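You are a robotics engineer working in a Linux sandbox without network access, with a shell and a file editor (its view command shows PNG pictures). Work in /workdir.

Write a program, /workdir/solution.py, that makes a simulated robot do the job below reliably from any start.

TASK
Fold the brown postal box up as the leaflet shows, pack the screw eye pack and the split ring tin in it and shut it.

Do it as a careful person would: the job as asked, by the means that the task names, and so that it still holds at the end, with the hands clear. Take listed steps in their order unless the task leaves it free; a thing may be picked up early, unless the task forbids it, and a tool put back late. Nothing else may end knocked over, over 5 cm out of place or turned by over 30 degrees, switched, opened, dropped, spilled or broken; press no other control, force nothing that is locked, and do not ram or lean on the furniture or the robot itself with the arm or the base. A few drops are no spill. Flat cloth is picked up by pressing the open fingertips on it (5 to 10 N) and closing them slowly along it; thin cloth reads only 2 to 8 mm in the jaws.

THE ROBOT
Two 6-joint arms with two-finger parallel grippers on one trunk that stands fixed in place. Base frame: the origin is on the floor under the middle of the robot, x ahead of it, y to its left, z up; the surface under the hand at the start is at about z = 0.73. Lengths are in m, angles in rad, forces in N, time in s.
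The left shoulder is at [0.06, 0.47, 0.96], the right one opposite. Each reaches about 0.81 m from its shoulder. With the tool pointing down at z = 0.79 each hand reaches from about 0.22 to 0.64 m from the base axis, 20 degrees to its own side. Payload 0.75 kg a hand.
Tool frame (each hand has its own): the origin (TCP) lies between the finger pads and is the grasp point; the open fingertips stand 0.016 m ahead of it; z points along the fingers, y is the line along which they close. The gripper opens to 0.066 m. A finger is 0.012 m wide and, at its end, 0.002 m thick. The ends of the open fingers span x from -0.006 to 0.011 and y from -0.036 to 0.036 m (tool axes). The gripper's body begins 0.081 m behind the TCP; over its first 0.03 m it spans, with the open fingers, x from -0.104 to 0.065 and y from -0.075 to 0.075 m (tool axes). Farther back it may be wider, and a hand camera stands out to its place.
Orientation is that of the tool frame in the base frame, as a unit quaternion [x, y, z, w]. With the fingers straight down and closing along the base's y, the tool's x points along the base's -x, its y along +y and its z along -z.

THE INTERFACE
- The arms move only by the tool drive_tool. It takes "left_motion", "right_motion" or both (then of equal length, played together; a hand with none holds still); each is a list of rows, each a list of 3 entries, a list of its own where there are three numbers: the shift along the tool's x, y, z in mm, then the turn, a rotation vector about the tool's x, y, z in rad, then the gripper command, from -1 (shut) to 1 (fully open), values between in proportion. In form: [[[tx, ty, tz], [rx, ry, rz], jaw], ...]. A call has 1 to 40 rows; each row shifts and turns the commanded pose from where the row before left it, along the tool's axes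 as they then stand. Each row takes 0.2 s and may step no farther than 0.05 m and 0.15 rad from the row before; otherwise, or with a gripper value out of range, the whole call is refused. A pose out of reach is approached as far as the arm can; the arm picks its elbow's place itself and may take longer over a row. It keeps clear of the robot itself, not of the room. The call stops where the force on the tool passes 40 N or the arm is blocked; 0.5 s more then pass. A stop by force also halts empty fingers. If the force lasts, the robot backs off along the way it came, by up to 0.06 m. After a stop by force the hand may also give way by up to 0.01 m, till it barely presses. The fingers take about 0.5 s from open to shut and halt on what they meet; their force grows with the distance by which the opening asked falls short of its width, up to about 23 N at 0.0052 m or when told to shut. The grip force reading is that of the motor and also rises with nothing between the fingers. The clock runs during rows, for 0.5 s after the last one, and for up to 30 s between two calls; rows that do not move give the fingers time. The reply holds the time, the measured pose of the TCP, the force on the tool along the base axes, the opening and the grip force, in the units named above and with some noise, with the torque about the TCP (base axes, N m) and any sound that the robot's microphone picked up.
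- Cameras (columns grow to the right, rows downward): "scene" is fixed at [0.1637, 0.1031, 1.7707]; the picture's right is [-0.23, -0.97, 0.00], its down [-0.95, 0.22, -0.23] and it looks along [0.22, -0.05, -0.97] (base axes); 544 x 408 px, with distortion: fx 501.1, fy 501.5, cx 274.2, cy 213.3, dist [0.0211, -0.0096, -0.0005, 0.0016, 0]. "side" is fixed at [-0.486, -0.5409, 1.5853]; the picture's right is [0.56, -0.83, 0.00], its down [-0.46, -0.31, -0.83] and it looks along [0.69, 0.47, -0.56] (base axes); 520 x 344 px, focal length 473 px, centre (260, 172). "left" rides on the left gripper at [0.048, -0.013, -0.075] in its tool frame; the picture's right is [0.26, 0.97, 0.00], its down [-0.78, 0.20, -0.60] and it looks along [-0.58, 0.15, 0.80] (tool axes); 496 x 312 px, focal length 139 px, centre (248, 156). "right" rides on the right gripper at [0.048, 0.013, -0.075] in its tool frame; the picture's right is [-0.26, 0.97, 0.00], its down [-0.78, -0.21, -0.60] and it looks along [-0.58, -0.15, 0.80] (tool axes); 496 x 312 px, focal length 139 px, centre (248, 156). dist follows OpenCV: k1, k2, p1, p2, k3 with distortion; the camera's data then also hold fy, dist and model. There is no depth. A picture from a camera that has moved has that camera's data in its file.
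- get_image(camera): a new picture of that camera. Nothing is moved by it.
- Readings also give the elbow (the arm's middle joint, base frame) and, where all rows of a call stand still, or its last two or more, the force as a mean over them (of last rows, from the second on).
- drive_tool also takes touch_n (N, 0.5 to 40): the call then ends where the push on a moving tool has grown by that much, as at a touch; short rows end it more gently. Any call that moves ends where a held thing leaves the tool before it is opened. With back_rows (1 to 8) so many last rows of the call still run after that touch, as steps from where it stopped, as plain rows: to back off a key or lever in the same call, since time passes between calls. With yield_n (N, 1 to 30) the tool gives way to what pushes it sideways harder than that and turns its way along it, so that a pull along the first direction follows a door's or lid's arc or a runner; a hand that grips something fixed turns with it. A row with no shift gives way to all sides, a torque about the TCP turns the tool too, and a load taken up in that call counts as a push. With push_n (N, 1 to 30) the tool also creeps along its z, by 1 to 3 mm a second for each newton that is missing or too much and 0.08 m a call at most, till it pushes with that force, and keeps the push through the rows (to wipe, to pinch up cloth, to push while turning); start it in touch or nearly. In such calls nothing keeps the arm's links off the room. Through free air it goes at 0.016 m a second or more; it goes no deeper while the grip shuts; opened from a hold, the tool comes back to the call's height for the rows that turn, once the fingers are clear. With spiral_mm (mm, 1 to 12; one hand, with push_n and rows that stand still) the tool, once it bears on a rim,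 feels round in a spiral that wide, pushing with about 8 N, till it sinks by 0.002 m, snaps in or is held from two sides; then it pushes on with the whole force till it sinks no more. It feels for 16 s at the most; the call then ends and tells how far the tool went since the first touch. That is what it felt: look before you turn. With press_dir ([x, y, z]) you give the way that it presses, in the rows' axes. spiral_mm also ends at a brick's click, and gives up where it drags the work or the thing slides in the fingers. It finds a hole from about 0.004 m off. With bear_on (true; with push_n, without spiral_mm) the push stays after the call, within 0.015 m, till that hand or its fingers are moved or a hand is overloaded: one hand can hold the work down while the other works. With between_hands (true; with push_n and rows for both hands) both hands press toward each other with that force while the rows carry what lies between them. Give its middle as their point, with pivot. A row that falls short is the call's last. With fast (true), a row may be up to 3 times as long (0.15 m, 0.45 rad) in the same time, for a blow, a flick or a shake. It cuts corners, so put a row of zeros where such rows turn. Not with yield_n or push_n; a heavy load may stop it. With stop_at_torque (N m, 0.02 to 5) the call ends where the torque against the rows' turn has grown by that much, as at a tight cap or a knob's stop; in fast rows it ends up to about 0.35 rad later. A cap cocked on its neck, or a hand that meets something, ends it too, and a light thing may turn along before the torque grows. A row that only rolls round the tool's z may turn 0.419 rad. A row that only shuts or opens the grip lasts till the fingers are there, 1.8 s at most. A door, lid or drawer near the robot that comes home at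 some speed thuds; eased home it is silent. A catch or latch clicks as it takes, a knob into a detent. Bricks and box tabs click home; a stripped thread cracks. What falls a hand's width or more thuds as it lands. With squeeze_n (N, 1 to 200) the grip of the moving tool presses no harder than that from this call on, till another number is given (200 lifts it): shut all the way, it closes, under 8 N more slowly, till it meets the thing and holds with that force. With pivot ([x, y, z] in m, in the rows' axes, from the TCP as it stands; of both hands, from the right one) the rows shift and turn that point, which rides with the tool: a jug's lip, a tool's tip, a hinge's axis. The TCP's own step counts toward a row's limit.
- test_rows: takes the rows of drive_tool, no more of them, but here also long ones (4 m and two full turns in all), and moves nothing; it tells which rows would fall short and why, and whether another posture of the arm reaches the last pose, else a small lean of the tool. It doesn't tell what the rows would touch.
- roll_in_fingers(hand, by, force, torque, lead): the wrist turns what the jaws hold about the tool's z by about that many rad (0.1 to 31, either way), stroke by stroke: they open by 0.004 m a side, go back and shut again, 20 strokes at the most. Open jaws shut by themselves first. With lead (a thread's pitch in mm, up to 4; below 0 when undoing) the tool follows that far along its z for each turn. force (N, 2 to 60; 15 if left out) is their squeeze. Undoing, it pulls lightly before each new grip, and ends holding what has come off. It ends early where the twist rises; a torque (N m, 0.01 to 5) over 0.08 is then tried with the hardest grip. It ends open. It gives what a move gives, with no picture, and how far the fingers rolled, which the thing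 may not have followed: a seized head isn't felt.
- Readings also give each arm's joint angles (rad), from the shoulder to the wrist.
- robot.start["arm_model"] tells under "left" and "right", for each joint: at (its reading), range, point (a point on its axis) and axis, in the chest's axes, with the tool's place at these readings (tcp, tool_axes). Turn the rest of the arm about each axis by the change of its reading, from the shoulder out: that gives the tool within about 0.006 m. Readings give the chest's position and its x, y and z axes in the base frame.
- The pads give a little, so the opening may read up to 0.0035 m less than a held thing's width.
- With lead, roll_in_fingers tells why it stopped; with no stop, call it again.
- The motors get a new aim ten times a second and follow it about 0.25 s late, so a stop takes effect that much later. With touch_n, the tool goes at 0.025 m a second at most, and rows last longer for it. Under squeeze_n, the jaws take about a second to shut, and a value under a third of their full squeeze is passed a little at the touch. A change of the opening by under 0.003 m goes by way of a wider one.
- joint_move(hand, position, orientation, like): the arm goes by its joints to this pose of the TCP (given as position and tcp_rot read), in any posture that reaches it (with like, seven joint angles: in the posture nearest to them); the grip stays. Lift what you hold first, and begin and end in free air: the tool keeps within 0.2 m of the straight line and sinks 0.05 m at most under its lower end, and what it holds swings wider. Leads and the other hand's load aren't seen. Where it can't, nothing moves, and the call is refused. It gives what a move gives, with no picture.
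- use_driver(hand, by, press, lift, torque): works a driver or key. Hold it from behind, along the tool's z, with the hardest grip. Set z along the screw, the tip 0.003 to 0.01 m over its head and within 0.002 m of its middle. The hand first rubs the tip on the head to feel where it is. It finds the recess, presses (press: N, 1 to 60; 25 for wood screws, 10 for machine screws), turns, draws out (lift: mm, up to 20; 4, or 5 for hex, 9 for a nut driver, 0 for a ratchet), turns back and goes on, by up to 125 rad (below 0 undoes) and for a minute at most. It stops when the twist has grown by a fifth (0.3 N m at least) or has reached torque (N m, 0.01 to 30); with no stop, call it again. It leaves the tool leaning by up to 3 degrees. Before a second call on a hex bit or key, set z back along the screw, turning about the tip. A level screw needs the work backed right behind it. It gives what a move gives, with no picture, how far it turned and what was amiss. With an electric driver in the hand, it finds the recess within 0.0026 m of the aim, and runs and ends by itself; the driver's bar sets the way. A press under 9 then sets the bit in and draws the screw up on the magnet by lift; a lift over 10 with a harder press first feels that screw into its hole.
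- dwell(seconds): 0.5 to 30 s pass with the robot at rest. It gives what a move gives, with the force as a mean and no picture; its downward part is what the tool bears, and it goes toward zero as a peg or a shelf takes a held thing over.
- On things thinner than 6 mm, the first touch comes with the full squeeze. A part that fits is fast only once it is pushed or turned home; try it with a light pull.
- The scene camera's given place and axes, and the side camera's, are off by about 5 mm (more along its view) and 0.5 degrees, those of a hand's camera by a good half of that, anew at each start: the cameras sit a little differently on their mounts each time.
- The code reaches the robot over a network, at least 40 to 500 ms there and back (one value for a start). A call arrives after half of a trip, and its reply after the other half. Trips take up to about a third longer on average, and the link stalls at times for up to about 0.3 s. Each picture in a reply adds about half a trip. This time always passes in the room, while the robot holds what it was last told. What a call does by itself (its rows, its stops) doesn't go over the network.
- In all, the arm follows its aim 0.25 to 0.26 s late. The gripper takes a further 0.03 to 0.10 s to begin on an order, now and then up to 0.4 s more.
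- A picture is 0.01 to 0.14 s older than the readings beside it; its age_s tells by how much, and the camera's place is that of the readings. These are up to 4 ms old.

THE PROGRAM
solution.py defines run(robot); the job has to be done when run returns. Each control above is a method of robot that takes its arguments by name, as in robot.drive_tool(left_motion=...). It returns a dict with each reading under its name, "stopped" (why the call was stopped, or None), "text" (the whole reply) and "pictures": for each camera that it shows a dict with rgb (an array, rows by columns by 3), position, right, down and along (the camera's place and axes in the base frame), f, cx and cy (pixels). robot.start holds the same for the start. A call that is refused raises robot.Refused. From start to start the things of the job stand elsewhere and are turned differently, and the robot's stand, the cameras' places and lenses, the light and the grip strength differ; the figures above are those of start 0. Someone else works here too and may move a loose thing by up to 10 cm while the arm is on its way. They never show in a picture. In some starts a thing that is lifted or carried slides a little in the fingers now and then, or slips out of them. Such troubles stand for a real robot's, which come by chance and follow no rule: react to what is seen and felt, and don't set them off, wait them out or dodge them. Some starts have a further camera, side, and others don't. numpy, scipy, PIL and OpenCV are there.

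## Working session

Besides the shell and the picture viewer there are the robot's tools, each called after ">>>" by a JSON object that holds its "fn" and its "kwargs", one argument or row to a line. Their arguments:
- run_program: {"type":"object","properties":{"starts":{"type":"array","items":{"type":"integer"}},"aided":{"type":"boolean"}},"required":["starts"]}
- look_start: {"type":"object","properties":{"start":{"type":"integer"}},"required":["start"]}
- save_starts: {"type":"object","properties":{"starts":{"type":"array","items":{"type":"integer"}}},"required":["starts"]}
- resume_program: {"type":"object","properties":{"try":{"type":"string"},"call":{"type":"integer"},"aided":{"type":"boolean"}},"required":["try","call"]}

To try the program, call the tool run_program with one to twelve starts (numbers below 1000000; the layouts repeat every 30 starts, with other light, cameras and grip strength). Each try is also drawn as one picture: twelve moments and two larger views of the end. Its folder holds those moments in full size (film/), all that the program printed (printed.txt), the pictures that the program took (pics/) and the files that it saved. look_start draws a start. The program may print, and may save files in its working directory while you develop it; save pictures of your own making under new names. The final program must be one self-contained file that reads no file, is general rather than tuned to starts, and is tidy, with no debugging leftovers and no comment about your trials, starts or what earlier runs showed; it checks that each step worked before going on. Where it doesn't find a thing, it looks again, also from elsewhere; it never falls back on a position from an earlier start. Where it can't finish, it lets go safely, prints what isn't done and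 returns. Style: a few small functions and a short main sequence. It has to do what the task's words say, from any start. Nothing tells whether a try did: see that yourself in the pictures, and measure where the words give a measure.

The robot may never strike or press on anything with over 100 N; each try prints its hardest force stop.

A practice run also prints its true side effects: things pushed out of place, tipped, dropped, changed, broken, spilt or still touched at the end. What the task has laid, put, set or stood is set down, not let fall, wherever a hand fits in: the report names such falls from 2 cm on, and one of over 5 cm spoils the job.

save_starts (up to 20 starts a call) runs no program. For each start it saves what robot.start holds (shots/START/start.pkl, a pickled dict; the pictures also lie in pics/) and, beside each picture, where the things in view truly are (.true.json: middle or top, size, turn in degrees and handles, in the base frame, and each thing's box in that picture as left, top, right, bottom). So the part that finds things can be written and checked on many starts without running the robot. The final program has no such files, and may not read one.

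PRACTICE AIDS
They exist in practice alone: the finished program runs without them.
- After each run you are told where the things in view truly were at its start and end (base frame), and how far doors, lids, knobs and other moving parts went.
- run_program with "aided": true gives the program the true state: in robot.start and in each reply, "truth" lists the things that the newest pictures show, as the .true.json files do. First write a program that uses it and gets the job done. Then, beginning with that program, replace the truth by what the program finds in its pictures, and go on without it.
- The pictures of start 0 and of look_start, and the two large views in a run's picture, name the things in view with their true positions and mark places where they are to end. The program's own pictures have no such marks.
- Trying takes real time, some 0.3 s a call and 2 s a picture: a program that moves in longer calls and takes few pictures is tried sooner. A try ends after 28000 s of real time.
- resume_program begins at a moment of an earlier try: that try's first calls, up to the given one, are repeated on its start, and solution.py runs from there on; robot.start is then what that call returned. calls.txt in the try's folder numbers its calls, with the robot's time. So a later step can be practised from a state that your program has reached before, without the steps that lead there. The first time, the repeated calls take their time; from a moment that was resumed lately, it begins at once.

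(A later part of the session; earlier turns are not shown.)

```bash
cd /workdir; cat src/f_fold.py src/g_roll.py src/h_lid.py; cat solution.py
```

```text
# ------------------------------------------------------------------------------------ folding

# A flat flap: where along its crease it is taken, how far out its edge lies, the crease's length,
# the tool's lean along the crease and the direction of the tool's y.
Flap = namedtuple("Flap", "name shift length crease lean across")
STIFFNESS = 1.5  # N mm of bending moment for each mm of crease
SPRING_BACK = 50  # degrees
TILT = 8


def stance(lean_x, lean_y, across, jaw=-1, finger=0):
    return Stance(np.array([lean_x, lean_y, -1.0]), across, jaw, finger)


def hold(cell, arm, stance, spot, force=22):
    """Press the card on the table with the shut fingers."""
    spot = np.array([*spot, CARD + 3])
    cell.move({arm: [cell.key(stance, spot + 110 * Z), cell.key(stance, spot + 15 * Z, 25),
                     cell.key(stance, spot, 4), cell.key(stance, spot, 4, -force * Z)]})


def lift_off(cell, arm, height=110):
    """Take the force off and raise the hand straight up."""
    free = arm.aim._replace(force=np.zeros(3))
    cell.move({arm: [free, free._replace(p=free.p + 12 * Z, step=6), free._replace(p=free.p + height * Z, step=30)]})


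def outward(flap, degrees):
    """The direction in which a flap points from its crease when folded by this much."""
    return polar(degrees) @ [PANELS[flap.name].out, Z]


def crease_point(flap):
    part = PANELS[flap.name]
    return part.hinge + flap.shift * abs(np.cross(part.out, Z))


def astride(flap, tilt=TILT):
    """Open fingers across a flap, the outer one lower."""
    out = PANELS[flap.name].out
    turn = rot(np.radians(-tilt) * np.cross(out, Z))
    return Stance(turn @ (flap.lean * abs(np.cross(out, Z)) - Z), turn @ flap.across, 1, np.sign(out @ flap.across))


def land(cell, arm, stance, tip):
    cell.move({arm: [cell.key(stance, tip + 80 * Z), cell.key(stance, tip + 9 * Z, 25), cell.key(stance, tip, 2)]})


def flick(cell, arm, flap, press=13):
    """Raise a flat flap by a fingertip's friction on its edge, which leaves it a little bent."""
    stance = astride(flap)

    def edge(angle):
        return crease_point(flap) + (flap.length + 1.5) * outward(flap, angle) + 1.5 * Z

    out = outward(flap, 0)
    land(cell, arm, stance, edge(0) + 6 * out)
    cell.move({arm: [cell.key(stance, edge(0), 2, -down * Z - share * press * out)
                     for down, share in ((4, 0), (4, 0.4), (4, 0.7), (4, 1), (8, 1), (8, 1), (4, 1))]})
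    cell.move({arm: [cell.key(stance, edge(a), 50, -press * outward(flap, a)) for a in range(18, 73, 18)]
               + [cell.key(stance, edge(66), 20), cell.key(stance, edge(66) + 40 * Z, 20)]})


def bend_to(cell, arm, key_at, angle_of, angles, approach=()):
    """Push a flap through these angles, and keep it at the last one till the crease has yielded."""
    cell.move({arm: [*approach, *map(key_at, angles)]})
    asked = peak = angles[-1]
    for _ in range(3):
        asked += np.clip(peak - angle_of(cell.tip(arm)), -4, 8)
        cell.move({arm: [key_at(asked)] * 10})
    cell.peak(arm)


def fold_over(cell, arm, flap, peak, depth=13, narrowest=1):
    """Fold a slightly raised flap beyond upright, so that it springs back to about upright."""
    stance, start = astride(flap), cell.state[flap.name]
    radius = flap.length - depth

    def tip_at(angle):
        face = max(angle, 90 - TILT)
        tip = crease_point(flap) + flap.length * outward(flap, angle) - depth * outward(flap, face)
        return np.maximum(tip - 2.5 * outward(flap, face + 90), [-np.inf, -np.inf, 5])

    def key_at(angle):
        bending = STIFFNESS * flap.crease / radius * np.clip((angle - start) / SPRING_BACK, 0, 1)
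        grip = 6 * np.clip((70 - angle) / 40, 0, 1)
        return cell.key(stance._replace(jaw=np.interp(angle, [50, 120], [1, narrowest])), tip_at(angle), 50,
                        bending * outward(flap, angle + 90) - grip * outward(flap, angle))

    def angle_of(_):
        tip = cell.tip(arm, stance.finger) - crease_point(flap)
        return np.degrees(np.arctan2(tip[2], tip @ outward(flap, 0)) + 2.5 / radius)

    land(cell, arm, stance, tip_at(start) + 7 * outward(flap, 0))
    bend_to(cell, arm, key_at, angle_of, [start] * 2 + list(np.linspace(start, peak, 16)))
    back = [key_at(a)._replace(force=np.zeros(3)) for a in np.linspace(peak, 65, 6)]
    cell.move({arm: back + [back[-1]._replace(p=back[-1].p + 50 * Z, step=25)]})


def fold_ear(cell, arm, side, end, finger, start, peak):
    """Swing an ear of a standing side inward with the outer (-1) or, farther, the inner (1) finger."""
    crease, radius = np.array([96.5 * side, 63 * end, 18]), 45

    def pointing(angle):
        return polar(angle) @ [end * Y, -side * X]

    def key_at(angle, rise=0, force=1.8):
        push, inset = pointing(angle + 90), radius * polar(angle)[1]
        width = min(inset + np.interp(angle, [100, peak], [21, 7]), STROKE) if finger > 0 else 50
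        tip = crease + radius * pointing(angle) - (2.5 + 4 * abs(push[1])) * push + rise * Z
        return cell.key(stance(0, -0.45 * end, -end * X, 2 * width / STROKE - 1, finger * side * end), tip, 30,
                        force * np.clip(angle / 90, 0, 1) * push)

    def angle_of(_):
        tip = cell.tip(arm, finger * side * end) - crease
        return 90 + np.degrees(np.arctan2(tip @ pointing(180), tip @ pointing(90)) + 5.5 / radius)

    bend_to(cell, arm, key_at, angle_of, np.linspace(start, peak, 15), [key_at(start, 65)._replace(step=None)])
    cell.move({arm: [key_at(a, force=0) for a in np.linspace(peak, peak / 2 - 10, 6)] + [key_at(peak / 2 - 10, 65, 0)]})


def square_up(cell, arm, side):
    """Nudge a standing side inward, so that its crease's friction keeps it upright."""
    pose, tip = stance(0, 0.3, -Y), np.array([106 * side, -35, 48])
    cell.move({arm: [cell.key(pose, tip + shift, step) for shift, step in (
        ([20 * side, 0, 45], None), ([20 * side, 0, 0], 20), ([-5 * side, 0, 0], 4), ([-5 * side, 0, 0], 4),
        ([12 * side, 0, 0], 8), ([12 * side, 0, 45], 20))]})


def roll_keys(cell, start):
    """Keys that raise the front wall with the inner finger and roll the inner wall over and down."""
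    foot, keys = PANELS["front wall"].hinge, []

    def up(angle):
        return polar(angle) @ [-Y, Z]

    def add(tip, tilt, width, force):
        pose = Stance(-up(90 - tilt), -Y, 2 * width / STROKE - 1, -1)
        keys.append(cell.key(pose, tip, 30, force))

    for angle in np.linspace(start, 90, 10):
        tilt, depth = np.interp(angle, [30, 90], [44, 28]), np.interp(angle, [60, 90], [20, 11])
        tip = foot + 123 * up(angle) - depth * up(max(angle, 115 - tilt)) - 3 * up(angle + 90)
        add(np.maximum(tip, [-np.inf, -np.inf, 6]), tilt, 0,
            2 * min(1, (angle - start) / SPRING_BACK) * up(angle + 90) - 3 * np.clip((70 - angle) / 40, 0, 1) * up(angle))
    path = [(93, roll, 47) for roll in range(10, 71, 10)] + [(90, 76, 45), (87, 80, 44), (84, 84, 43)]
    path += [(np.interp(roll, [110, 170], [84, 89]), roll, np.interp(roll, [110, 180], [43, 52])) for roll in range(90, 181, 10)]
    for wall, roll, radius in path:
        top = foot + 59 * up(wall)
        tip = top + 6.5 * up(wall + roll / 2) + radius * up(wall + roll) - 2.5 * up(wall + roll + 90)
        width = min(roll, tip[1] - top[1] + np.interp(roll, [100, 150, 180], [14, 3, 1]))
        push = np.interp(roll, [0, 130, 170], [2, 5, 0]) * up(wall + roll + 90)
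        add(tip, np.interp(roll, [0, 70], [28, 0]), width, push - np.interp(roll, [120, 170], [0, 6]) * Z)
    return keys



def press_ridge(cell, arm, force, lean=0.0):
    """Press on the top of the double front wall."""
    pose, ridge = stance(0, lean, -X, -0.3), np.array([0, -63.5 + 2 * lean, 64 + 3 * lean])
    cell.move({arm: [cell.key(pose, ridge + 50 * Z), cell.key(pose, ridge + 8 * Z, 20), cell.key(pose, ridge, 3)]
               + [cell.key(pose, ridge, 3, -force * Z)] * 2})


def rising(angle):
    """The direction of the back wall, lid or flap when turned up this far from the table."""
    return polar(angle) @ [Y, Z]


def lid_point(wall, lid, radius):
    return PANELS["back wall"].hinge + 59.5 * rising(wall) + radius * rising(wall + lid)


def lid_key(cell, wall, lid, radius, force, jaw=-1):
    """The key whose upper finger holds the lid at these angles, this far from its crease."""
    face = max(wall + lid, 70)
    tip = lid_point(wall, lid, 122.5) - (122.5 - radius) * rising(face) - 3 * rising(face + 90)
    return cell.key(stance(0, -0.93, -Y, jaw, 1), np.maximum(tip, [-np.inf, -np.inf, 10]), 30,
                    force * rising(wall + lid + 90))


def cradle_key(cell, lid, force=3, gap=1):
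    """One finger on the lid, the other behind the back wall."""
    return lid_key(cell, 90, lid, (47.5 - gap) / polar(lid)[1] - 3 / np.tan(np.radians(lid)), force, 1)


def flap_key(cell, lid, flap, force=3):
    turn = 90 + lid + flap
    tip = lid_point(90, lid, 122.5) + 28 * rising(turn) - 5 * rising(turn + 90)
    return cell.key(stance(0, 1, -X, -0.3), tip, 30, force * rising(turn + 90))


def lift_key(cell, turn):
    """The key that lifts the lid by pushing on the foot of its half-folded flap."""
    tip = lid_point(0.47 * turn, 0.53 * turn, 122.5) + 10 * rising(turn + 64) - 2 * rising(turn + 154)
    return cell.key(stance(0, -0.93, -Y, -1, 1), tip, 30, min(2, turn / 10) * rising(turn + 154))

import sys; sys.path.insert(0,'/workdir/dev')
from harness import *
def V(a): return np.r_[polar(a),0]
def place(c,sp=(10,10,3),r=(12,6,3,2)): fit(c.views(),c.state,{'place':list(sp)},reaches=r)
def rest(c): c.move({a:[rest_key(a)] for a in c.arms})
def sh(c,k,d,step=None): return k._replace(p=k.p+box_frame(c.state)[0]@d,step=step,force=0*Z)
def main(c):
    F,B=c.front,c.back
    def st(t):
        c.view('scene');A=c.tangles()
        print(t,c.tip(B,1),c.force(B),c.tip(F),c.force(F),[round(A[n]) for n in('back wall','lid','flap')],c.err(),c.robot.truth['box']['tilt'])
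    A={'back wall':8,'lid':8}
    b,l=A['back wall'],A['lid'];k=lid_key(c,b,l,95,0)
    c.move({B:[lid_key(c,b+t*(88-b),l+t*(30-l),95-15*t,1.5*t) for t in np.linspace(0,1,14)]
        +[lid_key(c,90,a,r,2) for a,r in ((36,70),(42,60),(47,48))]+[cradle_key(c,47,3,13),cradle_key(c,54,3,10),cradle_key(c,54),cradle_key(c,54)]});st('cradle');c.mark('cradle')
    f0=60
    c.move({F:[sh(c,F.aim,[0,0,0]),sh(c,F.aim,[0,-30,10],10),sh(c,F.aim,[0,-50,50],20),sh(c,flap_key(c,54,f0),[0,-30,20],20),sh(c,flap_key(c,54,f0),[0,-5,10],20)]});st('F')
    c.move({F:[flap_key(c,54,a,3*(a-f0)/54) for a in np.linspace(f0,114,8)]});st('bent');c.mark('bent')
    ls=np.linspace(54,74,8)
    c.move({F:[flap_key(c,a,114) for a in ls],B:[cradle_key(c,a) for a in ls]});st('in');c.mark('in')
    c.move({F:[sh(c,F.aim,[0,-15,3],5),sh(c,F.aim,[0,-50,40],20)]});st('Fout')
    c.move({B:[cradle_key(c,a,4) for a in (77,81,85,88,90,90)]});st('down')
    c.move({B:[cradle_key(c,90,12)]*3});st('press');c.mark('shut')
    c.wait(5);c.move({B:[sh(c,B.aim,[0,0,0]),sh(c,B.aim,[0,8,8],2)]});st('ease')
    c.move({B:[sh(c,B.aim,[0,60,100],15)]});st('off');rest(c);c.wait(10);c.show('end',sync=True)
run=harness(main,('045_start21','lifted'))
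```

```bash
cd /workdir; cat dev/harness.py dev/dry.py dev/stage.py dev/rec.py; ls tmp | head -150; ls runs | tail -20
```

```text
import sys,os,pickle,copy,re,traceback; sys.path.insert(0,'/workdir/dev')
import sol
from sol import *
np.set_printoptions(precision=1,suppress=True,linewidth=200)
def short(n):
    n=n.replace('brown postal box ','').replace('brown postal ','').replace('right ','near ').replace('left ','far ').replace('lid wing','wing').replace('lid flap','flap')
    return n
class Proxy:
    def __init__(s,robot): s._r=robot;s.start=robot.start;s.Refused=robot.Refused;s.calls=0;s.truth={};s.log=[];s.last=None;s.take(robot.start);s.cell=None
    def take(s,r):
        for t in r.get('truth',[]): s.truth[short(t['name'])]=t
        if 'left_force' in r: s.last=r
    def __getattr__(s,name):
        f=getattr(s._r,name)
        def call(**k):
            r=f(**k);s.calls+=1;s.take(r)
            e=dict(kind=name,args=k,r=r,call=s.calls)
            if name=='get_image' and s.cell: e.update(state=copy.deepcopy(s.cell.state),joints={a.name:a.joints for a in s.cell.arms})
            s.log.append(e)
            bad=[l for l in r['text'].split('\n') if re.search('reach|ound|heard|short|click|thud',l)]
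            if r.get('stopped') or bad: print('  !',s.calls,r.get('stopped'),bad)
            return r
        return call
class Dev(Cell):
    dry=False
    def __init__(s,robot,resume=None):
        px=Proxy(robot);Cell.__init__(s,px);s.marks={}
        if resume:
            st=pickle.load(open(f'/workdir/runs/{resume[0]}/marks.pkl','rb'))[resume[1]]
            px.calls,tr,px.last=st.pop('_px');px.truth={**tr,**px.truth};s.__dict__.update(st)
        px.cell=s
        if s.dry: robot.attach(s)
    def mark(s,name):
        d={k:v for k,v in s.__dict__.items() if k not in('robot','marks')}
        d['_px']=(s.robot.calls,s.robot.truth,{k:v for k,v in s.robot.last.items() if k!='pictures'})
        s.marks[name]=copy.deepcopy(d);pickle.dump(s.marks,open('marks.pkl','wb'));print('MARK',name,s.robot.calls,'t',round(s.robot.last['time']))
    def save(s): pickle.dump(s.robot.log,open('log.pkl','wb'))
    def force(s,arm): return np.array(s.robot.last[arm.name+'_force'])@box_frame(s.state)[0]
    def tplace(s):
        b=s.robot.truth['box'];return np.r_[np.array(b['centre'][:2])*1000,b['yaw']]
    def tangles(s):
        A={n:t['now'] for n,t in s.robot.truth.items() if 'now' in t}
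        if s.state['mirror']<0: A={n.replace('near','@').replace('far','near').replace('@','far'):v for n,v in A.items()}
        return A
    def err(s):
        d=s.tplace()-s.state['place'];d[2]=(d[2]+180)%360-180;d[:2]=np.r_[d[:2],0]@box_frame(s.state)[0][:,:2];return d
    def peak(s,arm): pass
    def show(s,tag='',cams=None,sync=False):
        if s.dry: return
        for c in cams if cams is not None else ('scene','left','right') if sync else ('scene',): s.view(c)
        A=s.tangles()
        print(tag,' '.join(f"{''.join(w[0] for w in n.split()) if ' ' in n and 'wing' not in n else n.replace(' ','')}={v:.0f}" for n,v in sorted(A.items()) if abs(v)>.6),'| off',s.err(),'tilt',s.robot.truth['box']['tilt'])
        if sync: s.state.update(A)
def harness(main,resume=None):
    def run(robot):
        c=Dev(robot,resume)
        try: main(c)
        except Failed: print(traceback.format_exc()[-700:])
        finally: c.save()
    return run
# kinematics-only stand-in for the robot: catches unreachable poses, typos and clashes before a real try
import sys,os; sys.path.insert(0,'/workdir/dev'); os.system('/workdir/dev/build.sh')
import harness,pickle,json,traceback
from sol import *
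from scipy.spatial import cKDTree
def boxpts(x0,x1,y0,y1,z0,z1,d=8):
    g=np.stack(np.meshgrid(*[np.linspace(a,b,max(2,int((b-a)/d)+1)) for a,b in((x0,x1),(y0,y1),(z0,z1))]),-1).reshape(-1,3)
    return g[(np.isclose(g,[x0,y0,z0])|np.isclose(g,[x1,y1,z1])).any(1)]
BODY=np.vstack([boxpts(-22,22,-80,80,-108,-75),boxpts(25,65,-25,25,-100,-72),boxpts(-105,-60,-22,22,-127,-85),boxpts(-60,30,-30,30,-200,-108)])
def fingers(w):
    P=[]
    for z,x0,x1,t in [(z,*[np.interp(z,[-75,-50,-35,16],v) for v in([-25,-25,-19,-2],[28,28,19,8],[24,24,21,2])]) for z in np.arange(-74,17,5.)]:
        for s in(1,-1): P+=[[x,s*(w/2+y),z] for x,y in[(x,0) for x in np.linspace(x0,x1,5)]+[(x,t) for x in np.linspace(x0*.5,x1,4)]]
    return np.array(P)
def surface(state):
    out={}
    for n,(R,t) in panel_poses(state).items():
        r=PANELS[n].rim;c=r.mean(0);out[n]=np.vstack([c+(r-c)*k+[0,0,1.5] for k in np.arange(.1,1.01,.1)])@R.T+t
    return out
class Dry:
    Refused=RuntimeError
    def __init__(s,start):
        s.start=pickle.load(open(f'/workdir/shots/{start}/start.pkl','rb'));s.t=0;s.pics=s.start['pictures'];s.warn={};s.told=None
        tr=json.load(open(f'/workdir/shots/{start}/pics/000_scene.true.json'));s.tr=tr if isinstance(tr,list) else tr.get('things',tr)
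        b=[t for t in s.tr if t['name']=='brown postal box'][0];s.true=new_state();s.true['place']=np.r_[np.array(b['centre'][:2])*1000,b['yaw']];s.start['truth']=s.tr
    def attach(s,c):
        s.c=c;s.q={a.name:a.joints if a.joints is not None else np.delete(s.start[a.name+'_joint angles'],2) for a in c.arms}
        s.told={a.name:a.told for a in c.arms};s.j={a.name:a.aim.jaw if a.aim else 1 for a in c.arms};s.cal=c.arms[0].told is not None
    def reply(s):
        r=dict(stopped=None,text='',time=s.t,pictures={})
        for h in SIDE:
            p,R=forward(SIDE[h],s.q[h]);r.update({h+'_position':p/1000,h+'_tcp_rot':Rotation.from_matrix(R).as_quat(),h+'_joint angles':np.insert(s.q[h],2,0),h+'_grip_width':.033*(s.j[h]+1),h+'_force':[0,0,0],h+'_grasp_force':0})
        return r
    def note(s,kind,v,lim):
        if v<lim:
            fr=[f for f in traceback.extract_stack() if f.name not in('move','call','drive_tool','note','check','<module>','run')]
            k=('/'.join(f'{f.name}:{f.lineno}' for f in fr[-2:]),kind);s.warn[k]=min(s.warn.get(k,1e9),v)
    def check(s,moving,surf):
        P={}
        for a in s.c.arms:
            h=a.name;p,R,pts,_=chain(a.side,s.q[h]+a.offsets());f=fingers(33*(s.j[h]+1));L=np.vstack([BODY,f]);W=L@R.T+p
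            arm=np.linspace(pts[2],pts[3],12);P[h]=(W,arm)
            if h not in moving: continue
            far=W[L[:,2]<-12]
            s.note(h+' table',far[:,2].min()-TABLE,6)
            s.note(h+' plate',np.maximum(W[:,0]-165,np.maximum(W[:,2]-835,800-W[:,2])).min(),24)
            s.note(h+' leaflet',(550+(W[:,2]-TABLE)*.6-W[:,0]).min(),0)
            s.note(h+' q5x100',100*abs(s.q[h][4]),22);s.note(h+' limit',100*min((s.q[h]-LIMITS[0]).min(),(LIMITS[1]-s.q[h]).min()),8)
            for n,t in surf.items(): s.note(h+' '+n,t.query(far,distance_upper_bound=10)[0].min(),4)
        (A,a),(B,b)=P.values();tb=cKDTree(B)
        s.note('hands',min(tb.query(A,distance_upper_bound=40)[0].min(),tb.query(a)[0].min()-35,cKDTree(A).query(b)[0].min()-35),18)
    def drive_tool(s,**k):
        M={h:k[h+'_motion'] for h in SIDE if h+'_motion' in k};n=len(next(iter(M.values())));assert all(len(m)==n for m in M.values()) and 1<=n<=40
        surf={n:cKDTree(p) for n,p in surface(s.c.state).items() if p[:,2].max()>TABLE+8}
        for i in range(n):
            for h,m in M.items():
                t,v,j=m[i];assert np.linalg.norm(t)<=50 and np.linalg.norm(v)<=.15 and abs(j)<=1,(t,v,j)
                p,R=s.told[h];s.told[h]=(p+R@t,R@rot(v));s.j[h]=j
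                try: q=inverse(SIDE[h],*s.told[h])
                except Failed: s.note(h+' UNREACHABLE',0,1);continue
                s.note(h+' jointjump',-100*abs(q-s.q[h]).max(),-35)
                s.q[h]=q+np.clip(s.q[h]-q,*friction_band(SIDE[h],q))
            s.check(M,surf)
        s.t+=.9+.2*n;return s.reply()
    def joint_move(s,hand,position,orientation,like=None):
        s.told[hand]=(1000*np.array(position),Rotation.from_quat(orientation).as_matrix());s.q[hand]=inverse(SIDE[hand],*s.told[hand]);s.t+=3;return s.reply()
    def dwell(s,seconds): s.t+=seconds;return s.reply()
    def get_image(s,camera):
        pic=dict(s.pics[camera]);pic.pop('dist',None);st=s.c.state if s.cal else s.true
        m=silhouette(make_view(camera,pic,s.q.get(camera)),st)[...,None];s.t+=.5
        pic['rgb']=cv2.GaussianBlur(m*np.float32([170,130,90])+(1-m)*np.float32([70,110,95]),(0,0),.8)
        return dict(pictures={camera:pic},text='')
if __name__=='__main__':
    d=Dry(int(sys.argv[1]) if len(sys.argv)>1 else 21);harness.Dev.dry=True
    import sol;sol.give=lambda *a:np.zeros(6)
    def mark(s,n): d.cal=True
    harness.Dev.mark=mark;harness.Dev.save=lambda s:None
    os.makedirs('/tmp/dry',exist_ok=True);os.chdir('/tmp/dry')
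    import runpy,io,contextlib
    b=io.StringIO();g=runpy.run_path('/workdir/solution.py')
    try:
        with contextlib.redirect_stdout(b): g['run'](d)
        print('dry ok',round(d.t),'s')
        if 'Failed' in b.getvalue() or len(sys.argv)>2: print(b.getvalue()[-1500:])
    except Exception: print(b.getvalue()[-400:]);print(traceback.format_exc()[-1100:])
    by={}
    for (w,k),v in d.warn.items(): by.setdefault(w,[]).append(f'{k} {v:.0f}')
    for w,v in by.items(): print(' ',w,'; '.join(v))
# run one stage offline from a given state and list the clearances
import sys; sys.path.insert(0,'/workdir/dev')
from plan import *
import harness,sol,io,contextlib
sol.give=lambda *a:np.zeros(6);harness.Dev.dry=True
D=Dry(21)
SIDES={'near side':88,'far side':88}
EARS={**SIDES,**{f'{a} {b} ear':87 for a in('near','far') for b in('front','back')}}
TRAY={**EARS,'front wall':90,'wall top':81,'inner wall':99,'near front ear':90,'far front ear':90}
def stage(fn,place,angles={},skip=('q5x100',)):
    D.warn={};D.t=0;c=harness.Dev(D);c.state.update(angles);c.state['place']=np.array(place,float);D.cal=True
    for a in c.arms: k=rest_key(a);c.jump(a,k.p,k.R)
    try:
        with contextlib.redirect_stdout(io.StringIO()): fn(c)
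    except Failed as e: return 'FAILED '+str(e)
    by={}
    for (w,k),v in D.warn.items(): by[k]=min(by.get(k,1e9),v)
    return '; '.join(f'{k} {v:.0f}' for k,v in by.items())
def V(a): return np.r_[polar(a),0]
# record the keys of a routine, and search the other hand's holding stance against them
import sys; sys.path.insert(0,'/workdir/dev')
from stage import *
class Rec(Cell):
    def __init__(s,pl,A): Cell.__init__(s,None);s.state['place']=np.array(pl,float);s.state.update(A);s.K=[]
    def move(s,plans,**o):
        for a,k in plans.items(): s.K+=k;a.aim=k[-1];a.width=33*(k[-1].jaw+1);a.joints=inverse(a.side,k[-1].p,k[-1].R)
    def peak(s,a): pass
def worst(arm,K,W):
    ms=[margins(arm,k,None,W) for k in K]
    return None if None in ms else {k:min(m[k] for m in ms) for k in ms[0]}
def search_hold(c,arm,K,lo,hi,W,n=1500,show=3,seed=0):
    other=c.front if arm is c.back else c.back
    K=list({tuple(k.p.round()):k for k in K}.values())
    T=cKDTree(np.vstack([cloud(other,k) for k in K[::2]]));rng=np.random.default_rng(seed);out=[];lo,hi=np.array(lo,float),np.array(hi,float);q=np.array([5,5,.1,.1,15])
    for i in range(n):
        v=rng.uniform(lo,hi) if i<n//2 or not out else np.clip(out[rng.integers(min(5,len(out)))][1]+rng.normal(size=5)*q*1.3,lo,hi)
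        v=np.round(v/q)*q
        if any((o[1]==v).all() for o in out[:30]): continue
        st=stance(v[2],v[3],V(v[4]));m=margins(arm,c.key(st,np.r_[v[:2],5]),T,W)
        if m and margins(arm,c.key(st,np.r_[v[:2],115])): out.append((min(m.values()),v,m));out.sort(key=lambda o:-o[0])
    for o in out[:show]: print('    ',o[1],fmt(o[2]))
ap.py
ba.pkl
ba.py
blank.png
cal.py
cal2.py
close046.py
dl.py
fing.py
fric.py
fric2.py
fz.py
gr.py
it.py
it2.py
it3.py
items.png
jo.py
kp.py
lf.py
lf1.png
lf2.png
m.png
mkset.py
mont.py
obs.pkl
ov.py
ov0.png
ov1.png
ov2.png
p1.py
p2.py
p3.py
p4.py
p5.py
p6.py
p7.py
q.py
rect.py
sc.png
set.pkl
t_find.py
t_leaf.py
027_start21
028_start21
029_start21
030_start21
031_start21
032_start21
033_start21
034_start21
035_start21
036_start21
037_start21
038_start21
039_start21
040_start21
041_start21
042_start21
043_start21
044_start21
045_start21
046_start21
```

```bash
cd /workdir; cat dev/plan.py; cat tmp/it2.py tmp/mont.py tmp/dl.py; ls runs/046_start21 runs/044_start21; cat runs/046_start21/printed.txt | tail -20; cat shots/21/pics/000_scene.true.json | head -c 3500
```

```text
# offline helpers to choose stances
import sys,itertools; sys.path.insert(0,'/workdir/dev')
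from dry import *
np.set_printoptions(precision=2,suppress=True,linewidth=200)
def cell(x=378,y=50,**ang):
    c=Cell(None);c.state['place']=np.array([x,y,180.]);c.state.update({k.replace('_',' '):v for k,v in ang.items()});return c
def cloud(arm,k,tipless=False):
    L=np.vstack([BODY,fingers(33*(k.jaw+1))])
    if tipless: L=L[L[:,2]<-12]
    return L@k.R.T+k.p
def standing(states,skip=()):
    P=[p for st in states for n,p in surface(st).items() if p[:,2].max()>TABLE+8 and n not in skip]
    return cKDTree(np.vstack(P)) if P else None
def margins(arm,k,other=None,walls=None):
    try: q=inverse(arm.side,k.p,k.R)
    except Failed: return None
    W=cloud(arm,k,True)
    m=dict(q5=q[4]*100-10,lim=100*min((q-LIMITS[0]).min(),(LIMITS[1]-q).min()),reach=605-np.linalg.norm(k.p-HAND*k.R[:,2]-shoulder(arm.side)),table=W[:,2].min()-TABLE+10,
       plate=np.maximum(W[:,0]-165,np.maximum(W[:,2]-835,800-W[:,2])).min()+10)
    if other is not None: m['hands']=other.query(W,distance_upper_bound=80)[0].min()
    if walls is not None: m['walls']=walls.query(W,distance_upper_bound=60)[0].min()*2+8
    return m
def fmt(m): return ' '.join(f'{k}={v:.0f}' for k,v in m.items() if v<60)
def best_hold(c,arm,others,spots,walls=None,n=4,jaw=-1):
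    T=cKDTree(np.vstack(others));out=[];sg=-1 if arm is c.back else 1
    for spot in spots:
        for lx,ly,roll in itertools.product(np.arange(-.9,.91,.3),np.arange(.3,1.31,.25),range(0,360,30)):
            st=Stance(np.array([lx,sg*ly,-1]),np.r_[polar(roll),0],jaw,0);m=margins(arm,c.key(st,np.r_[spot,5]),T,walls)
            if m: out.append((min(m.values()),spot,st.along,roll,m))
    out.sort(key=lambda o:-o[0])
    for o in out[:n]: print('   ',o[1],o[2],o[3],fmt(o[4]))
import sys,time; sys.path.insert(0,'/workdir/dev')
from sol import *
import pickle,json,os
for s in range(30):
    st=pickle.load(open(f'shots/{s}/start.pkl','rb'));T={};txt=f'{s:2d}';state=new_state();t0=time.time()
    for cam in('scene','left','right'):
        tr=json.load(open(f'shots/{s}/pics/000_{cam}.true.json'));tr=tr if isinstance(tr,list) else tr.get('things',tr)
        for t in tr: T[t['name']]=t
    for n,f in(('screw eye pack',find_pack),('split ring tin',find_tin)):
        for cam in('scene','left','right'):
            v=make_view(cam,st['pictures'][cam],np.delete(st[cam+'_joint angles'],2) if cam in SIDE else None)
            sc,pl=f(v,state);d=np.linalg.norm(pl[:2]-1000*np.array(T[n]['centre'][:2]))
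            txt+=f" {sc:4.2f}"+(f"*{d:2.0f}"+(f"/{(pl[2]-T[n]['yaw']+180)%360-180:4.0f}" if 'pack' in n else '') if d<99 else '   '+' '*5*('pack' in n))
        txt+=' |'
    print(txt)
print(time.time()-t0)
import sys, numpy as np
from PIL import Image, ImageDraw
def mont(files,out,cols=2,scale=1.5):
    ims=[Image.open(f).convert('RGB') for f in files]
    ims=[i.resize((int(i.width*scale),int(i.height*scale)),Image.LANCZOS) for i in ims]
    w=max(i.width for i in ims);h=max(i.height for i in ims)
    M=Image.new('RGB',(w*cols,h*((len(ims)+cols-1)//cols)))
    for k,i in enumerate(ims):
        ImageDraw.Draw(i).text((2,2),files[k].split('/')[-1],fill=(255,255,0))
        M.paste(i,((k%cols)*w,(k//cols)*h))
    M.save(out)
if __name__=='__main__':
    mont(sys.argv[4:],sys.argv[1],int(sys.argv[2]),float(sys.argv[3]))
import sys,pickle; sys.path.insert(0,'/workdir/dev')
from sol import *
np.set_printoptions(precision=1,suppress=True,linewidth=200)
L=pickle.load(open(f'runs/{sys.argv[1]}/log.pkl','rb'));i0,i1=int(sys.argv[2]),int(sys.argv[3])
for k,e in enumerate(L):
    if not i0<=e['call']<=i1 or e['kind']=='get_image': continue
    st=next((x['state'] for x in L[k:] if 'state' in x),None);c=Cell(None);c.state.update(st);c.read(e['r'])
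    for a in c.arms:
        if a.name+'_motion' in e['args'] or e['kind']!='drive_tool':
            low=min((a.pose()[0]+a.pose()[1]@[x,s*(a.width/2+t),z])[2]-TABLE for x,z in((7.9,16.4),(-1.7,15.2)) for s in(1,-1) for t in(0,2))
            print(e['call'],a.name[0],len(e['args'].get(a.name+'_motion',[])),c.tip(a,1),c.tip(a,-1),'low',round(low,1),np.array(e['r'][a.name+'_force'])@box_frame(st)[0])
runs/044_start21:
calls.txt
film
film.png
log.pkl
marks.pkl
pics
printed.txt
solution.py

runs/046_start21:
calls.txt
film
film.png
log.pkl
marks.pkl
pics
printed.txt
solution.py
cradle [ 0.7 25.4 91.9] [1.5 3.8 5. ] [ -2.3 -68.   60. ] [ 0.9 -2.1 18. ] [90, 52, 61] [-5.3 -5.   0.2] 0
MARK cradle 307 t 599
F [ 0.2 24.9 92.7] [1.8 4.9 4.7] [ -1.5 -66.6 135.5] [ 6.4 -4.   2.4] [90, 53, 61] [-5.3 -5.   1.2] 0
bent [ 0.4 25.3 91.2] [1.8 4.8 5.8] [ -2.1 -45.1 105.4] [ 7.  -8.4  4.4] [90, 54, 107] [-5.3 -4.   0.2] 0
MARK bent 311 t 606
in [-0.  21.5 77. ] [6.5 8.9 7.8] [ -3.4 -52.9  67.3] [ 3.5 -5.5  4.5] [86, 77, 105] [-5.3 -4.   0.2] 0
MARK in 313 t 608
Fout [-0.1 21.5 75.9] [5.9 6.9 6.6] [  -3.9 -103.9  106.1] [-6.4  3.2 -6.3] [86, 77, 96] [-5.3 -4.   0.2] 0
down [-0.1 20.4 61.4] [-2.3 -3.   5.1] [  -3.7 -103.7  107. ] [-6.2  3.7 -6.4] [88, 92, 88] [-6.3 -3.9  0.2] 0
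press [ 0.4 21.2 58.6] [ 4.3  4.5 11.2] [  -3.2 -104.3  106.5] [-6.   3.3 -7.1] [88, 95, 85] [-5.2 -3.   0.2] 0
MARK shut 319 t 614
ease [-0.7 28.5 72.6] [ -9.6 -10.2  -6.2] [  -2.9 -104.4  107.6] [-5.3  1.5 -4.9] [88, 95, 85] [-5.2 -3.   0.2] 0
off [ -1.4  86.9 170.3] [-9.2 -8.  -5.2] [  -2.9 -104.4  107.6] [-3.3  1.2 -4.6] [88, 95, 85] [-5.2 -3.   0.2] 0
end bw=88 fbe=90 ffe=90 fs=90 farwing=97 flap=85 fw=90 iw=93 lid=95 nbe=90 nfe=90 ns=91 nearwing=94 wt=87 | off [-5.2 -3.   0.2] tilt 0
{"time_s": 0.0, "things": [{"name": "brown postal box", "centre": [0.38, 0.053, 0.731], "size": [0.193, 0.133, 0.003], "yaw": -175.0, "tilt": 0, "foot_top_z": [0.73, 0.733], "box": [257, 196, 326, 281]}, {"name": "screw eye pack", "centre": [0.415, 0.415, 0.738], "size": [0.085, 0.048, 0.017], "yaw": 89.0, "tilt": 0, "foot_top_z": [0.73, 0.747], "box": [411, 212, 450, 237]}, {"name": "brown postal box inside", "top": [0.38, 0.051, 0.733], "size": [0.166, 0.096], "yaw": -175.0}, {"name": "split ring tin", "centre": [0.426, -0.306, 0.738], "size": [0.054, 0.054, 0.017], "yaw": 172.0, "tilt": 0, "foot_top_z": [0.73, 0.747], "box": [144, 270, 167, 292]}, {"name": "brown postal box inner wall", "centre": [0.366, 0.214, 0.731], "handles": [[0.364, 0.235, 0.731]], "moves": "turns", "axis": [1.0, 0.09, 0.0], "pivot": [0.368, 0.185, 0.731], "now": -0.0, "shut_open": [90.0, 0.0], "box": [329, 187, 371, 258]}, {"name": "brown postal box wall top", "centre": [0.369, 0.181, 0.731], "moves": "turns", "axis": [1.0, 0.09, 0.0], "pivot": [0.369, 0.178, 0.731], "now": -0.0, "shut_open": [90.0, 0.0], "box": [327, 191, 350, 259]}, {"name": "brown postal box front wall", "centre": [0.372, 0.149, 0.731], "moves": "turns", "axis": [1.0, 0.09, 0.0], "pivot": [0.374, 0.119, 0.731], "now": -0.0, "shut_open": [90.0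, 0.0], "box": [305, 190, 349, 267]}, {"name": "brown postal box lid", "centre": [0.396, -0.134, 0.731], "moves": "turns", "axis": [-1.0, -0.09, 0.0], "pivot": [0.391, -0.072, 0.731], "now": -0.0, "shut_open": [90.0, 0.0], "box": [190, 224, 253, 299]}, {"name": "brown postal box back wall", "centre": [0.388, -0.043, 0.731], "moves": "turns", "axis": [-1.0, -0.09, 0.0], "pivot": [0.386, -0.014, 0.731], "now": -0.0, "shut_open": [90.0, 0.0], "box": [237, 209, 276, 287]}, {"name": "brown postal box right lid wing", "centre": [0.283, -0.147, 0.731], "handles": [[0.263, -0.164, 0.731]], "moves": "turns", "axis": [-0.09, 1.0, 0.0], "pivot": [0.305, -0.142, 0.731], "now": 0.0, "shut_open": [90.0, 0.0]}, {"name": "brown postal box right back ear", "centre": [0.262, -0.051, 0.731], "handles": [[0.269, -0.073, 0.731]], "moves": "turns", "axis": [-1.0, -0.09, 0.0], "pivot": [0.259, -0.021, 0.731], "now": 0.0, "shut_open": [90.0, 0.0], "box": [233, 189, 257, 208]}, {"name": "brown postal box right front ear", "centre": [0.246, 0.134, 0.731], "handles": [[0.249, 0.157, 0.731]], "moves": "turns", "axis": [1.0, 0.09, 0.0], "pivot": [0.248, 0.105, 0.731], "now": -0.0, "shut_open": [90.0, 0.0], "box": [298, 172, 325, 195]}, {"name": "brown postal box left front ear", "centre": [0.497, 0.156, 0.731], "handles": [[0.484, 0.177, 0.731]], "moves": "turns", "axis": [1.0, 0.09, 0.0], "pivot": [0.501, 0.127, 0.731], "now": -0.0, "shut_open": [90.0, 0.0], "box": [325, 262, 353, 289]}, {"name": "brown postal box lid flap", "centre": [0.404, -0.22, 0.731], "handles": [[0.405, -0.238, 0.731]], "moves": "turns", "axis": [-1.0, -0.09, 0.0], "pivot": [0.402, -0.195, 0.731], "now": -0.0, "shut_open": [90.0, 0.0], "box": [172, 232, 206, 298]}, {"name": "brown postal box right side", "centre": [0.254, 0.042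, 0.731], "moves": "turns", "axis": [-0.09, 1.0, 0.0], "pivot": [0.284, 0.044, 0.731], "now": -0.0, "shut_open": [90.0, 0.0], "box": [252, 176, 303, 209]}, {"name": "brown postal box left lid wing", "centre": [0.51, -0.127, 0.731], "handles": [[0.532, -0.14, 0.731]], "moves": "turns", "axis": [0.09, -1.0, 0.0], "pivot": [0.488, -0.126, 0.731], "now": 0.0, "shut_open": [90.0, 0.0], "bo
```

View /workdir/start0/pics/000_scene.png

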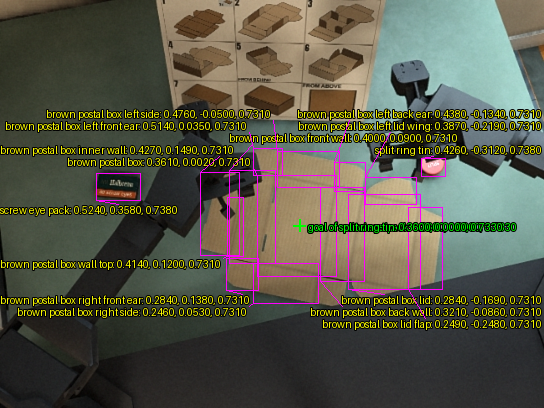

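```bash
cd /workdir; for r in 023_start21 038_start21 039_start21 040_start21 041_start21 044_start21 045_start21; do echo "=== $r"; tail -n +3 runs/$r/solution.py | grep -v '^def V\|^def sh\|^def rest'; echo; done; head -8 runs/023_start21/printed.txt; head -8 runs/023_start14/printed.txt
```

```text
=== 023_start21
def main(c):
    for a in c.arms: c.jump(a,*rest_key(a)[:2])
    print(calibrate(c))
    for h in SIDE: print(np.degrees(c.state[h][:6]),c.state[h][6:9])
    c.show('cal');c.mark('cal')
    goal=np.array([375,50*c.state['mirror'],90+90*c.state['mirror']],float)
    for i in range(2):
        drag(c,goal);c.show('drag')
        V=c.views();print(fit(V,c.state,{'place':[30,30,10]},reaches=(20,12,6,3,2)),c.state['place']);c.show('fit',())
    c.mark('drag')
run=harness(main)

=== 038_start21
def place(c,sp=(10,10,3),r=(12,6,3,2)): fit(c.views(),c.state,{'place':list(sp)},reaches=r)
def main(c):
    F,B=c.front,c.back
    HB=stance(0,-.6,V(150));HF=stance(0,.6,V(30))
    for name,x,lean,goal in(('far side',45,.6,(418,0,174)),('near side',-45,.4,(385,20,180))):
        fl=Flap(name,0,59,126,lean,-X);hold(c,B,HB,(x,25))
        for i in range(3):
            flick(c,F,fl);c.state[name]=12;c.show('flick',sync=True)
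            if c.state[name]>8: break
        fold_over(c,F,fl,152);c.state[name]=88;c.show('fold',sync=True)
        lift_off(c,B);drag(c,np.array(goal,float));place(c,(30,30,10),(20,12,6,3,2));c.show('dragged',())
    c.mark('sides')
    for end,(arm,oth,H) in ((1,(B,F,HF)),(-1,(F,B,HB))):
        rest(c);hold(c,oth,H,(0,-45*end),15)
        for s in (1,-1):
            n=('near' if s>0 else 'far')+(' back ear' if end>0 else ' front ear')
            fold_ear(c,arm,s,end,-1,-48,115);c.state[n]=65;fold_ear(c,arm,s,end,1,25,152);c.state[n]=90;c.show('ear',sync=True)
        if end<0:
            for s in(1,-1): square_up(c,F,s)
            c.show('square',sync=True)
        lift_off(c,oth);rest(c);place(c);c.mark(f'ears{end}')
    hold(c,B,stance(0,-1.05,V(120)),(0,25),24)
    flick(c,F,Flap('front wall',0,123,190,0,-Y));c.state['front wall']=13;c.show('flick',sync=True);c.mark('flick')
    ks=roll_keys(c,c.state['front wall']);k=ks[0]._replace(p=ks[0].p-14*box_frame(c.state)[0][:,1])
    c.move({F:[k._replace(p=k.p+90*Z,step=None),k._replace(step=20)]})
    def st(t):
        c.view('scene');A=c.tangles()
        print(t,c.tip(F,-1),round(F.width),c.force(F),[round(A[n]) for n in('front wall','wall top','inner wall','near side','far side','near front ear','far front ear')])
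    for i,j in ((0,17),(17,20),(20,22),(22,24),(24,26),(26,28),(28,30)):
        c.move({F:ks[i:j]},squeeze_n=200);st(j)
    c.mark('down')
    c.move({F:[ks[-1]._replace(jaw=-1)]*4});st('pinch');c.mark('pinch')
run=harness(main,('023_start21','drag'))

=== 039_start21
def place(c,sp=(10,10,3),r=(12,6,3,2)): fit(c.views(),c.state,{'place':list(sp)},reaches=r)
def main(c):
    F,B=c.front,c.back
    hold(c,B,stance(0,-1.05,V(120)),(0,25),24)
    for i in range(3):
        flick(c,F,Flap('front wall',0,123,190,0,-Y));c.state['front wall']=13;c.show('flick',sync=True)
        if c.state['front wall']>8: break
    c.mark('flick')
    ks=roll_keys(c,c.state['front wall']);k=ks[0]._replace(p=ks[0].p-14*box_frame(c.state)[0][:,1])
    c.move({F:[k._replace(p=k.p+90*Z,step=None),k._replace(step=20)]})
    def st(t):
        c.view('scene');A=c.tangles()
        print(t,c.tip(F,-1),round(F.width),c.force(F),[round(A[n]) for n in('front wall','wall top','inner wall','near side','far side','near front ear','far front ear')])
    for i,j in ((0,17),(17,20),(20,22),(22,24),(24,26),(26,28),(28,30)):
        c.move({F:ks[i:j]},squeeze_n=200);st(j)
    c.mark('down')
    c.move({F:[ks[-1]._replace(jaw=-1)]*4});st('pinch');c.mark('pinch')
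run=harness(main,('038_start21','ears-1'))

=== 040_start21
def place(c,sp=(10,10,3),r=(12,6,3,2)): fit(c.views(),c.state,{'place':list(sp)},reaches=r)
def main(c):
    F,B=c.front,c.back
    def st(t):
        c.view('scene');A=c.tangles()
        print(t,c.tip(F,-1),round(F.width),c.force(F),[round(A[n]) for n in('front wall','wall top','inner wall','near side','far side')])
    k=F.aim._replace(force=0*Z)
    for w in (12,0,16,30):
        c.move({F:[k._replace(jaw=w/33-1)]*3},squeeze_n=200);st(w)
    lift_off(c,F);st('off');lift_off(c,B);rest(c);c.show('tray',sync=True);place(c);c.mark('tray')
run=harness(main,('039_start21','pinch'))

=== 041_start21
def place(c,sp=(10,10,3),r=(12,6,3,2)): fit(c.views(),c.state,{'place':list(sp)},reaches=r)
def raise_flap(c,fl,H,spot,peak):
    F,B=c.front,c.back
    hold(c,F,H,spot)
    for i in range(3):
        flick(c,B,fl);c.show('flick',sync=True)
        if c.dry: c.state[fl.name]=12
        if c.state[fl.name]>=8: break
    fold_over(c,B,fl,peak,narrowest=-.2);lift_off(c,F);rest(c);c.show(fl.name,sync=True)
    if c.dry: c.state[fl.name]=92
    place(c)
def main(c):
    F,B=c.front,c.back
    st=stance(0,0,-X,-.3);t=np.array([0,-63.5,64])
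    c.move({F:[c.key(st,t+40*Z),c.key(st,t+8*Z,20),c.key(st,t,3),c.key(st,t,3,-24*Z),c.key(st,t,3,-24*Z)]});print(c.tip(F),c.force(F))
    lift_off(c,F);c.show('ridge',sync=True);c.mark('ridge')
    drag(c,np.array([408,120,180.]));rest(c);place(c,(30,30,10),(20,12,6,3,2));c.show('drag');c.mark('drag')
    raise_flap(c,Flap('near wing',205,51.4,110,-.7,X),stance(-.3,.7,X),(-30,188),158);c.mark('near')
    drag(c,np.array([385,110,180.]));rest(c);place(c,(30,30,10),(20,12,6,3,2));c.show('drag');c.mark('drag2')
    raise_flap(c,Flap('far wing',205,51.4,110,-.5,X),stance(-.4,.5,V(75)),(22,195),158);c.mark('far')
    raise_flap(c,Flap('flap',-15,51,175,.3,Y),stance(-.9,.5,V(165)),(10,178),162);c.mark('flap')
run=harness(main,('040_start21','tray'))

=== 044_start21
def place(c,sp=(10,10,3),r=(12,6,3,2)): fit(c.views(),c.state,{'place':list(sp)},reaches=r)
def main(c):
    F,B=c.front,c.back
    def st(t):
        c.view('scene');A=c.tangles()
        print(t,c.tip(B,1),c.force(B),c.tip(F),c.force(F),[round(A[n]) for n in('back wall','lid','flap')],c.err(),c.robot.truth['box']['tilt'])
    fl=Flap('flap',-15,51,175,.3,Y);hold(c,F,stance(-.9,.5,V(165)),(10,178))
    for i in range(3):
        flick(c,B,fl);c.view('scene');c.state['flap']=12 if c.dry else c.tangles()['flap']
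        if c.state['flap']>=8: break
    fold_over(c,B,fl,105,narrowest=-.2);lift_off(c,F);rest(c);c.show('flap',sync=True);place(c);c.mark('flap')
    press_ridge(c,F,20,1)
    for i in range(3):
        flick(c,B,Flap('back wall',0,183,190,0,Y),9);st('flick');A=c.tangles()
        if c.dry: A={'back wall':10,'lid':10}
        if A['back wall']+A['lid']>=10: break
    c.mark('lifted')
    b,l=A['back wall'],A['lid'];k=lid_key(c,b,l,95,0)
    c.move({B:[sh(c,k,[0,25,70]),sh(c,k,[0,20,0],20)]+[lid_key(c,b+t*(88-b),l+t*(30-l),95-15*t,1.5*t) for t in np.linspace(0,1,14)]
        +[lid_key(c,90,a,r,2) for a,r in ((36,72),(44,64),(52,58))]+[cradle_key(c,52)]*2});st('cradle');c.mark('cradle')
    f0=60
    c.move({F:[sh(c,F.aim,[0,0,0]),sh(c,F.aim,[0,-30,10],10),sh(c,F.aim,[0,-50,50],20),sh(c,flap_key(c,52,f0),[0,-30,20],20),sh(c,flap_key(c,52,f0),[0,-5,10],20)]});st('F')
    c.move({F:[flap_key(c,52,a,3*(a-f0)/54) for a in np.linspace(f0,114,8)]});st('bent');c.mark('bent')
    ls=np.linspace(52,73,8)
    c.move({F:[flap_key(c,a,114) for a in ls],B:[cradle_key(c,a) for a in ls]});st('in');c.mark('in')
    c.move({F:[sh(c,F.aim,[0,-15,3],5),sh(c,F.aim,[0,-50,40],20)]});st('Fout')
    c.move({B:[cradle_key(c,a,4) for a in (77,81,85,88,90,90)]});st('down')
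    c.move({B:[cradle_key(c,90,12)]*3});st('press');c.mark('shut')
    c.wait(5);c.move({B:[sh(c,B.aim,[0,0,0]),sh(c,B.aim,[0,8,8],2)]});st('ease')
    c.move({B:[sh(c,B.aim,[0,60,100],15)]});st('off');rest(c);c.wait(10);c.show('end',sync=True)
run=harness(main,('041_start21','far'))

=== 045_start21
def place(c,sp=(10,10,3),r=(12,6,3,2)): fit(c.views(),c.state,{'place':list(sp)},reaches=r)
def main(c):
    F,B=c.front,c.back
    def st(t):
        c.view('scene');A=c.tangles()
        print(t,c.tip(B,1),c.force(B),c.tip(F),c.force(F),[round(A[n]) for n in('back wall','lid','flap')],c.err(),c.robot.truth['box']['tilt'])
    press_ridge(c,F,20,1)
    k=lift_key(c,0)
    c.move({B:[sh(c,k,[0,40,80]),sh(c,k,[0,25,0],20),k._replace(step=5)]+[lift_key(c,a) for a in np.linspace(0,75,14)]+[lift_key(c,75)]*10});st('lift')
    c.move({B:[lift_key(c,a)._replace(force=0*Z) for a in np.linspace(75,10,7)]+[sh(c,k,[0,10,5],20)]});st('back');A=c.tangles()
    if c.dry: A={'back wall':10,'lid':10}
    if A['back wall']+A['lid']<10: return
    c.mark('lifted');A={'back wall':8,'lid':8}
    b,l=A['back wall'],A['lid'];k=lid_key(c,b,l,95,0)
    c.move({B:[lid_key(c,b+t*(88-b),l+t*(30-l),95-15*t,1.5*t) for t in np.linspace(0,1,14)]
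        +[lid_key(c,90,a,r,2) for a,r in ((36,72),(44,64),(52,58))]+[cradle_key(c,52)]*2});st('cradle');c.mark('cradle')
    f0=60
    c.move({F:[sh(c,F.aim,[0,0,0]),sh(c,F.aim,[0,-30,10],10),sh(c,F.aim,[0,-50,50],20),sh(c,flap_key(c,52,f0),[0,-30,20],20),sh(c,flap_key(c,52,f0),[0,-5,10],20)]});st('F')
    c.move({F:[flap_key(c,52,a,3*(a-f0)/54) for a in np.linspace(f0,114,8)]});st('bent');c.mark('bent')
    ls=np.linspace(52,73,8)
    c.move({F:[flap_key(c,a,114) for a in ls],B:[cradle_key(c,a) for a in ls]});st('in');c.mark('in')
    c.move({F:[sh(c,F.aim,[0,-15,3],5),sh(c,F.aim,[0,-50,40],20)]});st('Fout')
    c.move({B:[cradle_key(c,a,4) for a in (77,81,85,88,90,90)]});st('down')
    c.move({B:[cradle_key(c,90,12)]*3});st('press');c.mark('shut')
    c.wait(5);c.move({B:[sh(c,B.aim,[0,0,0]),sh(c,B.aim,[0,8,8],2)]});st('ease')
    c.move({B:[sh(c,B.aim,[0,60,100],15)]});st('off');rest(c);c.wait(10);c.show('end',sync=True)
run=harness(main,('044_start21','flap'))

2168
[-0.3 -0.9  1.1  4.5 -1.5  0.8] [-2.9  1.   4.2]
[-0.7 -0.5  1.1  0.4  2.   0.5] [-4.  -1.5  1.6]
cal  | off [-5.6 -5.   0.6] tilt 0
MARK cal 26 t 51
tips [array([-2., -2.,  1.]), array([ 1., -2., -1.])] [array([11.6, -5.5, 13.9]), array([-10.3,  -4.4,   1.1])]
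drag  | off [-8. -3.  3.] tilt 0
360 [377.8  47.7 182.1]
2126
[-0.  -0.4  0.4  1.6 -2.1  0.7] [-1.2  1.1 -0.2]
[-0.3 -0.4 -0.1  1.4 -0.1 -4.1] [-1.6 -1.   2.6]
cal  | off [ 4.1 -1.2  0.6] tilt 0
MARK cal 26 t 60
tips [array([-4.,  3.,  2.]), array([2., 3., 1.])] [array([  6.5, -11.2,  16.9]), array([-9.1, -0.7,  1.4])]
drag  | off [ 2.  6. -4.] tilt 0
353 [376.3 -45.1 355.5]
```

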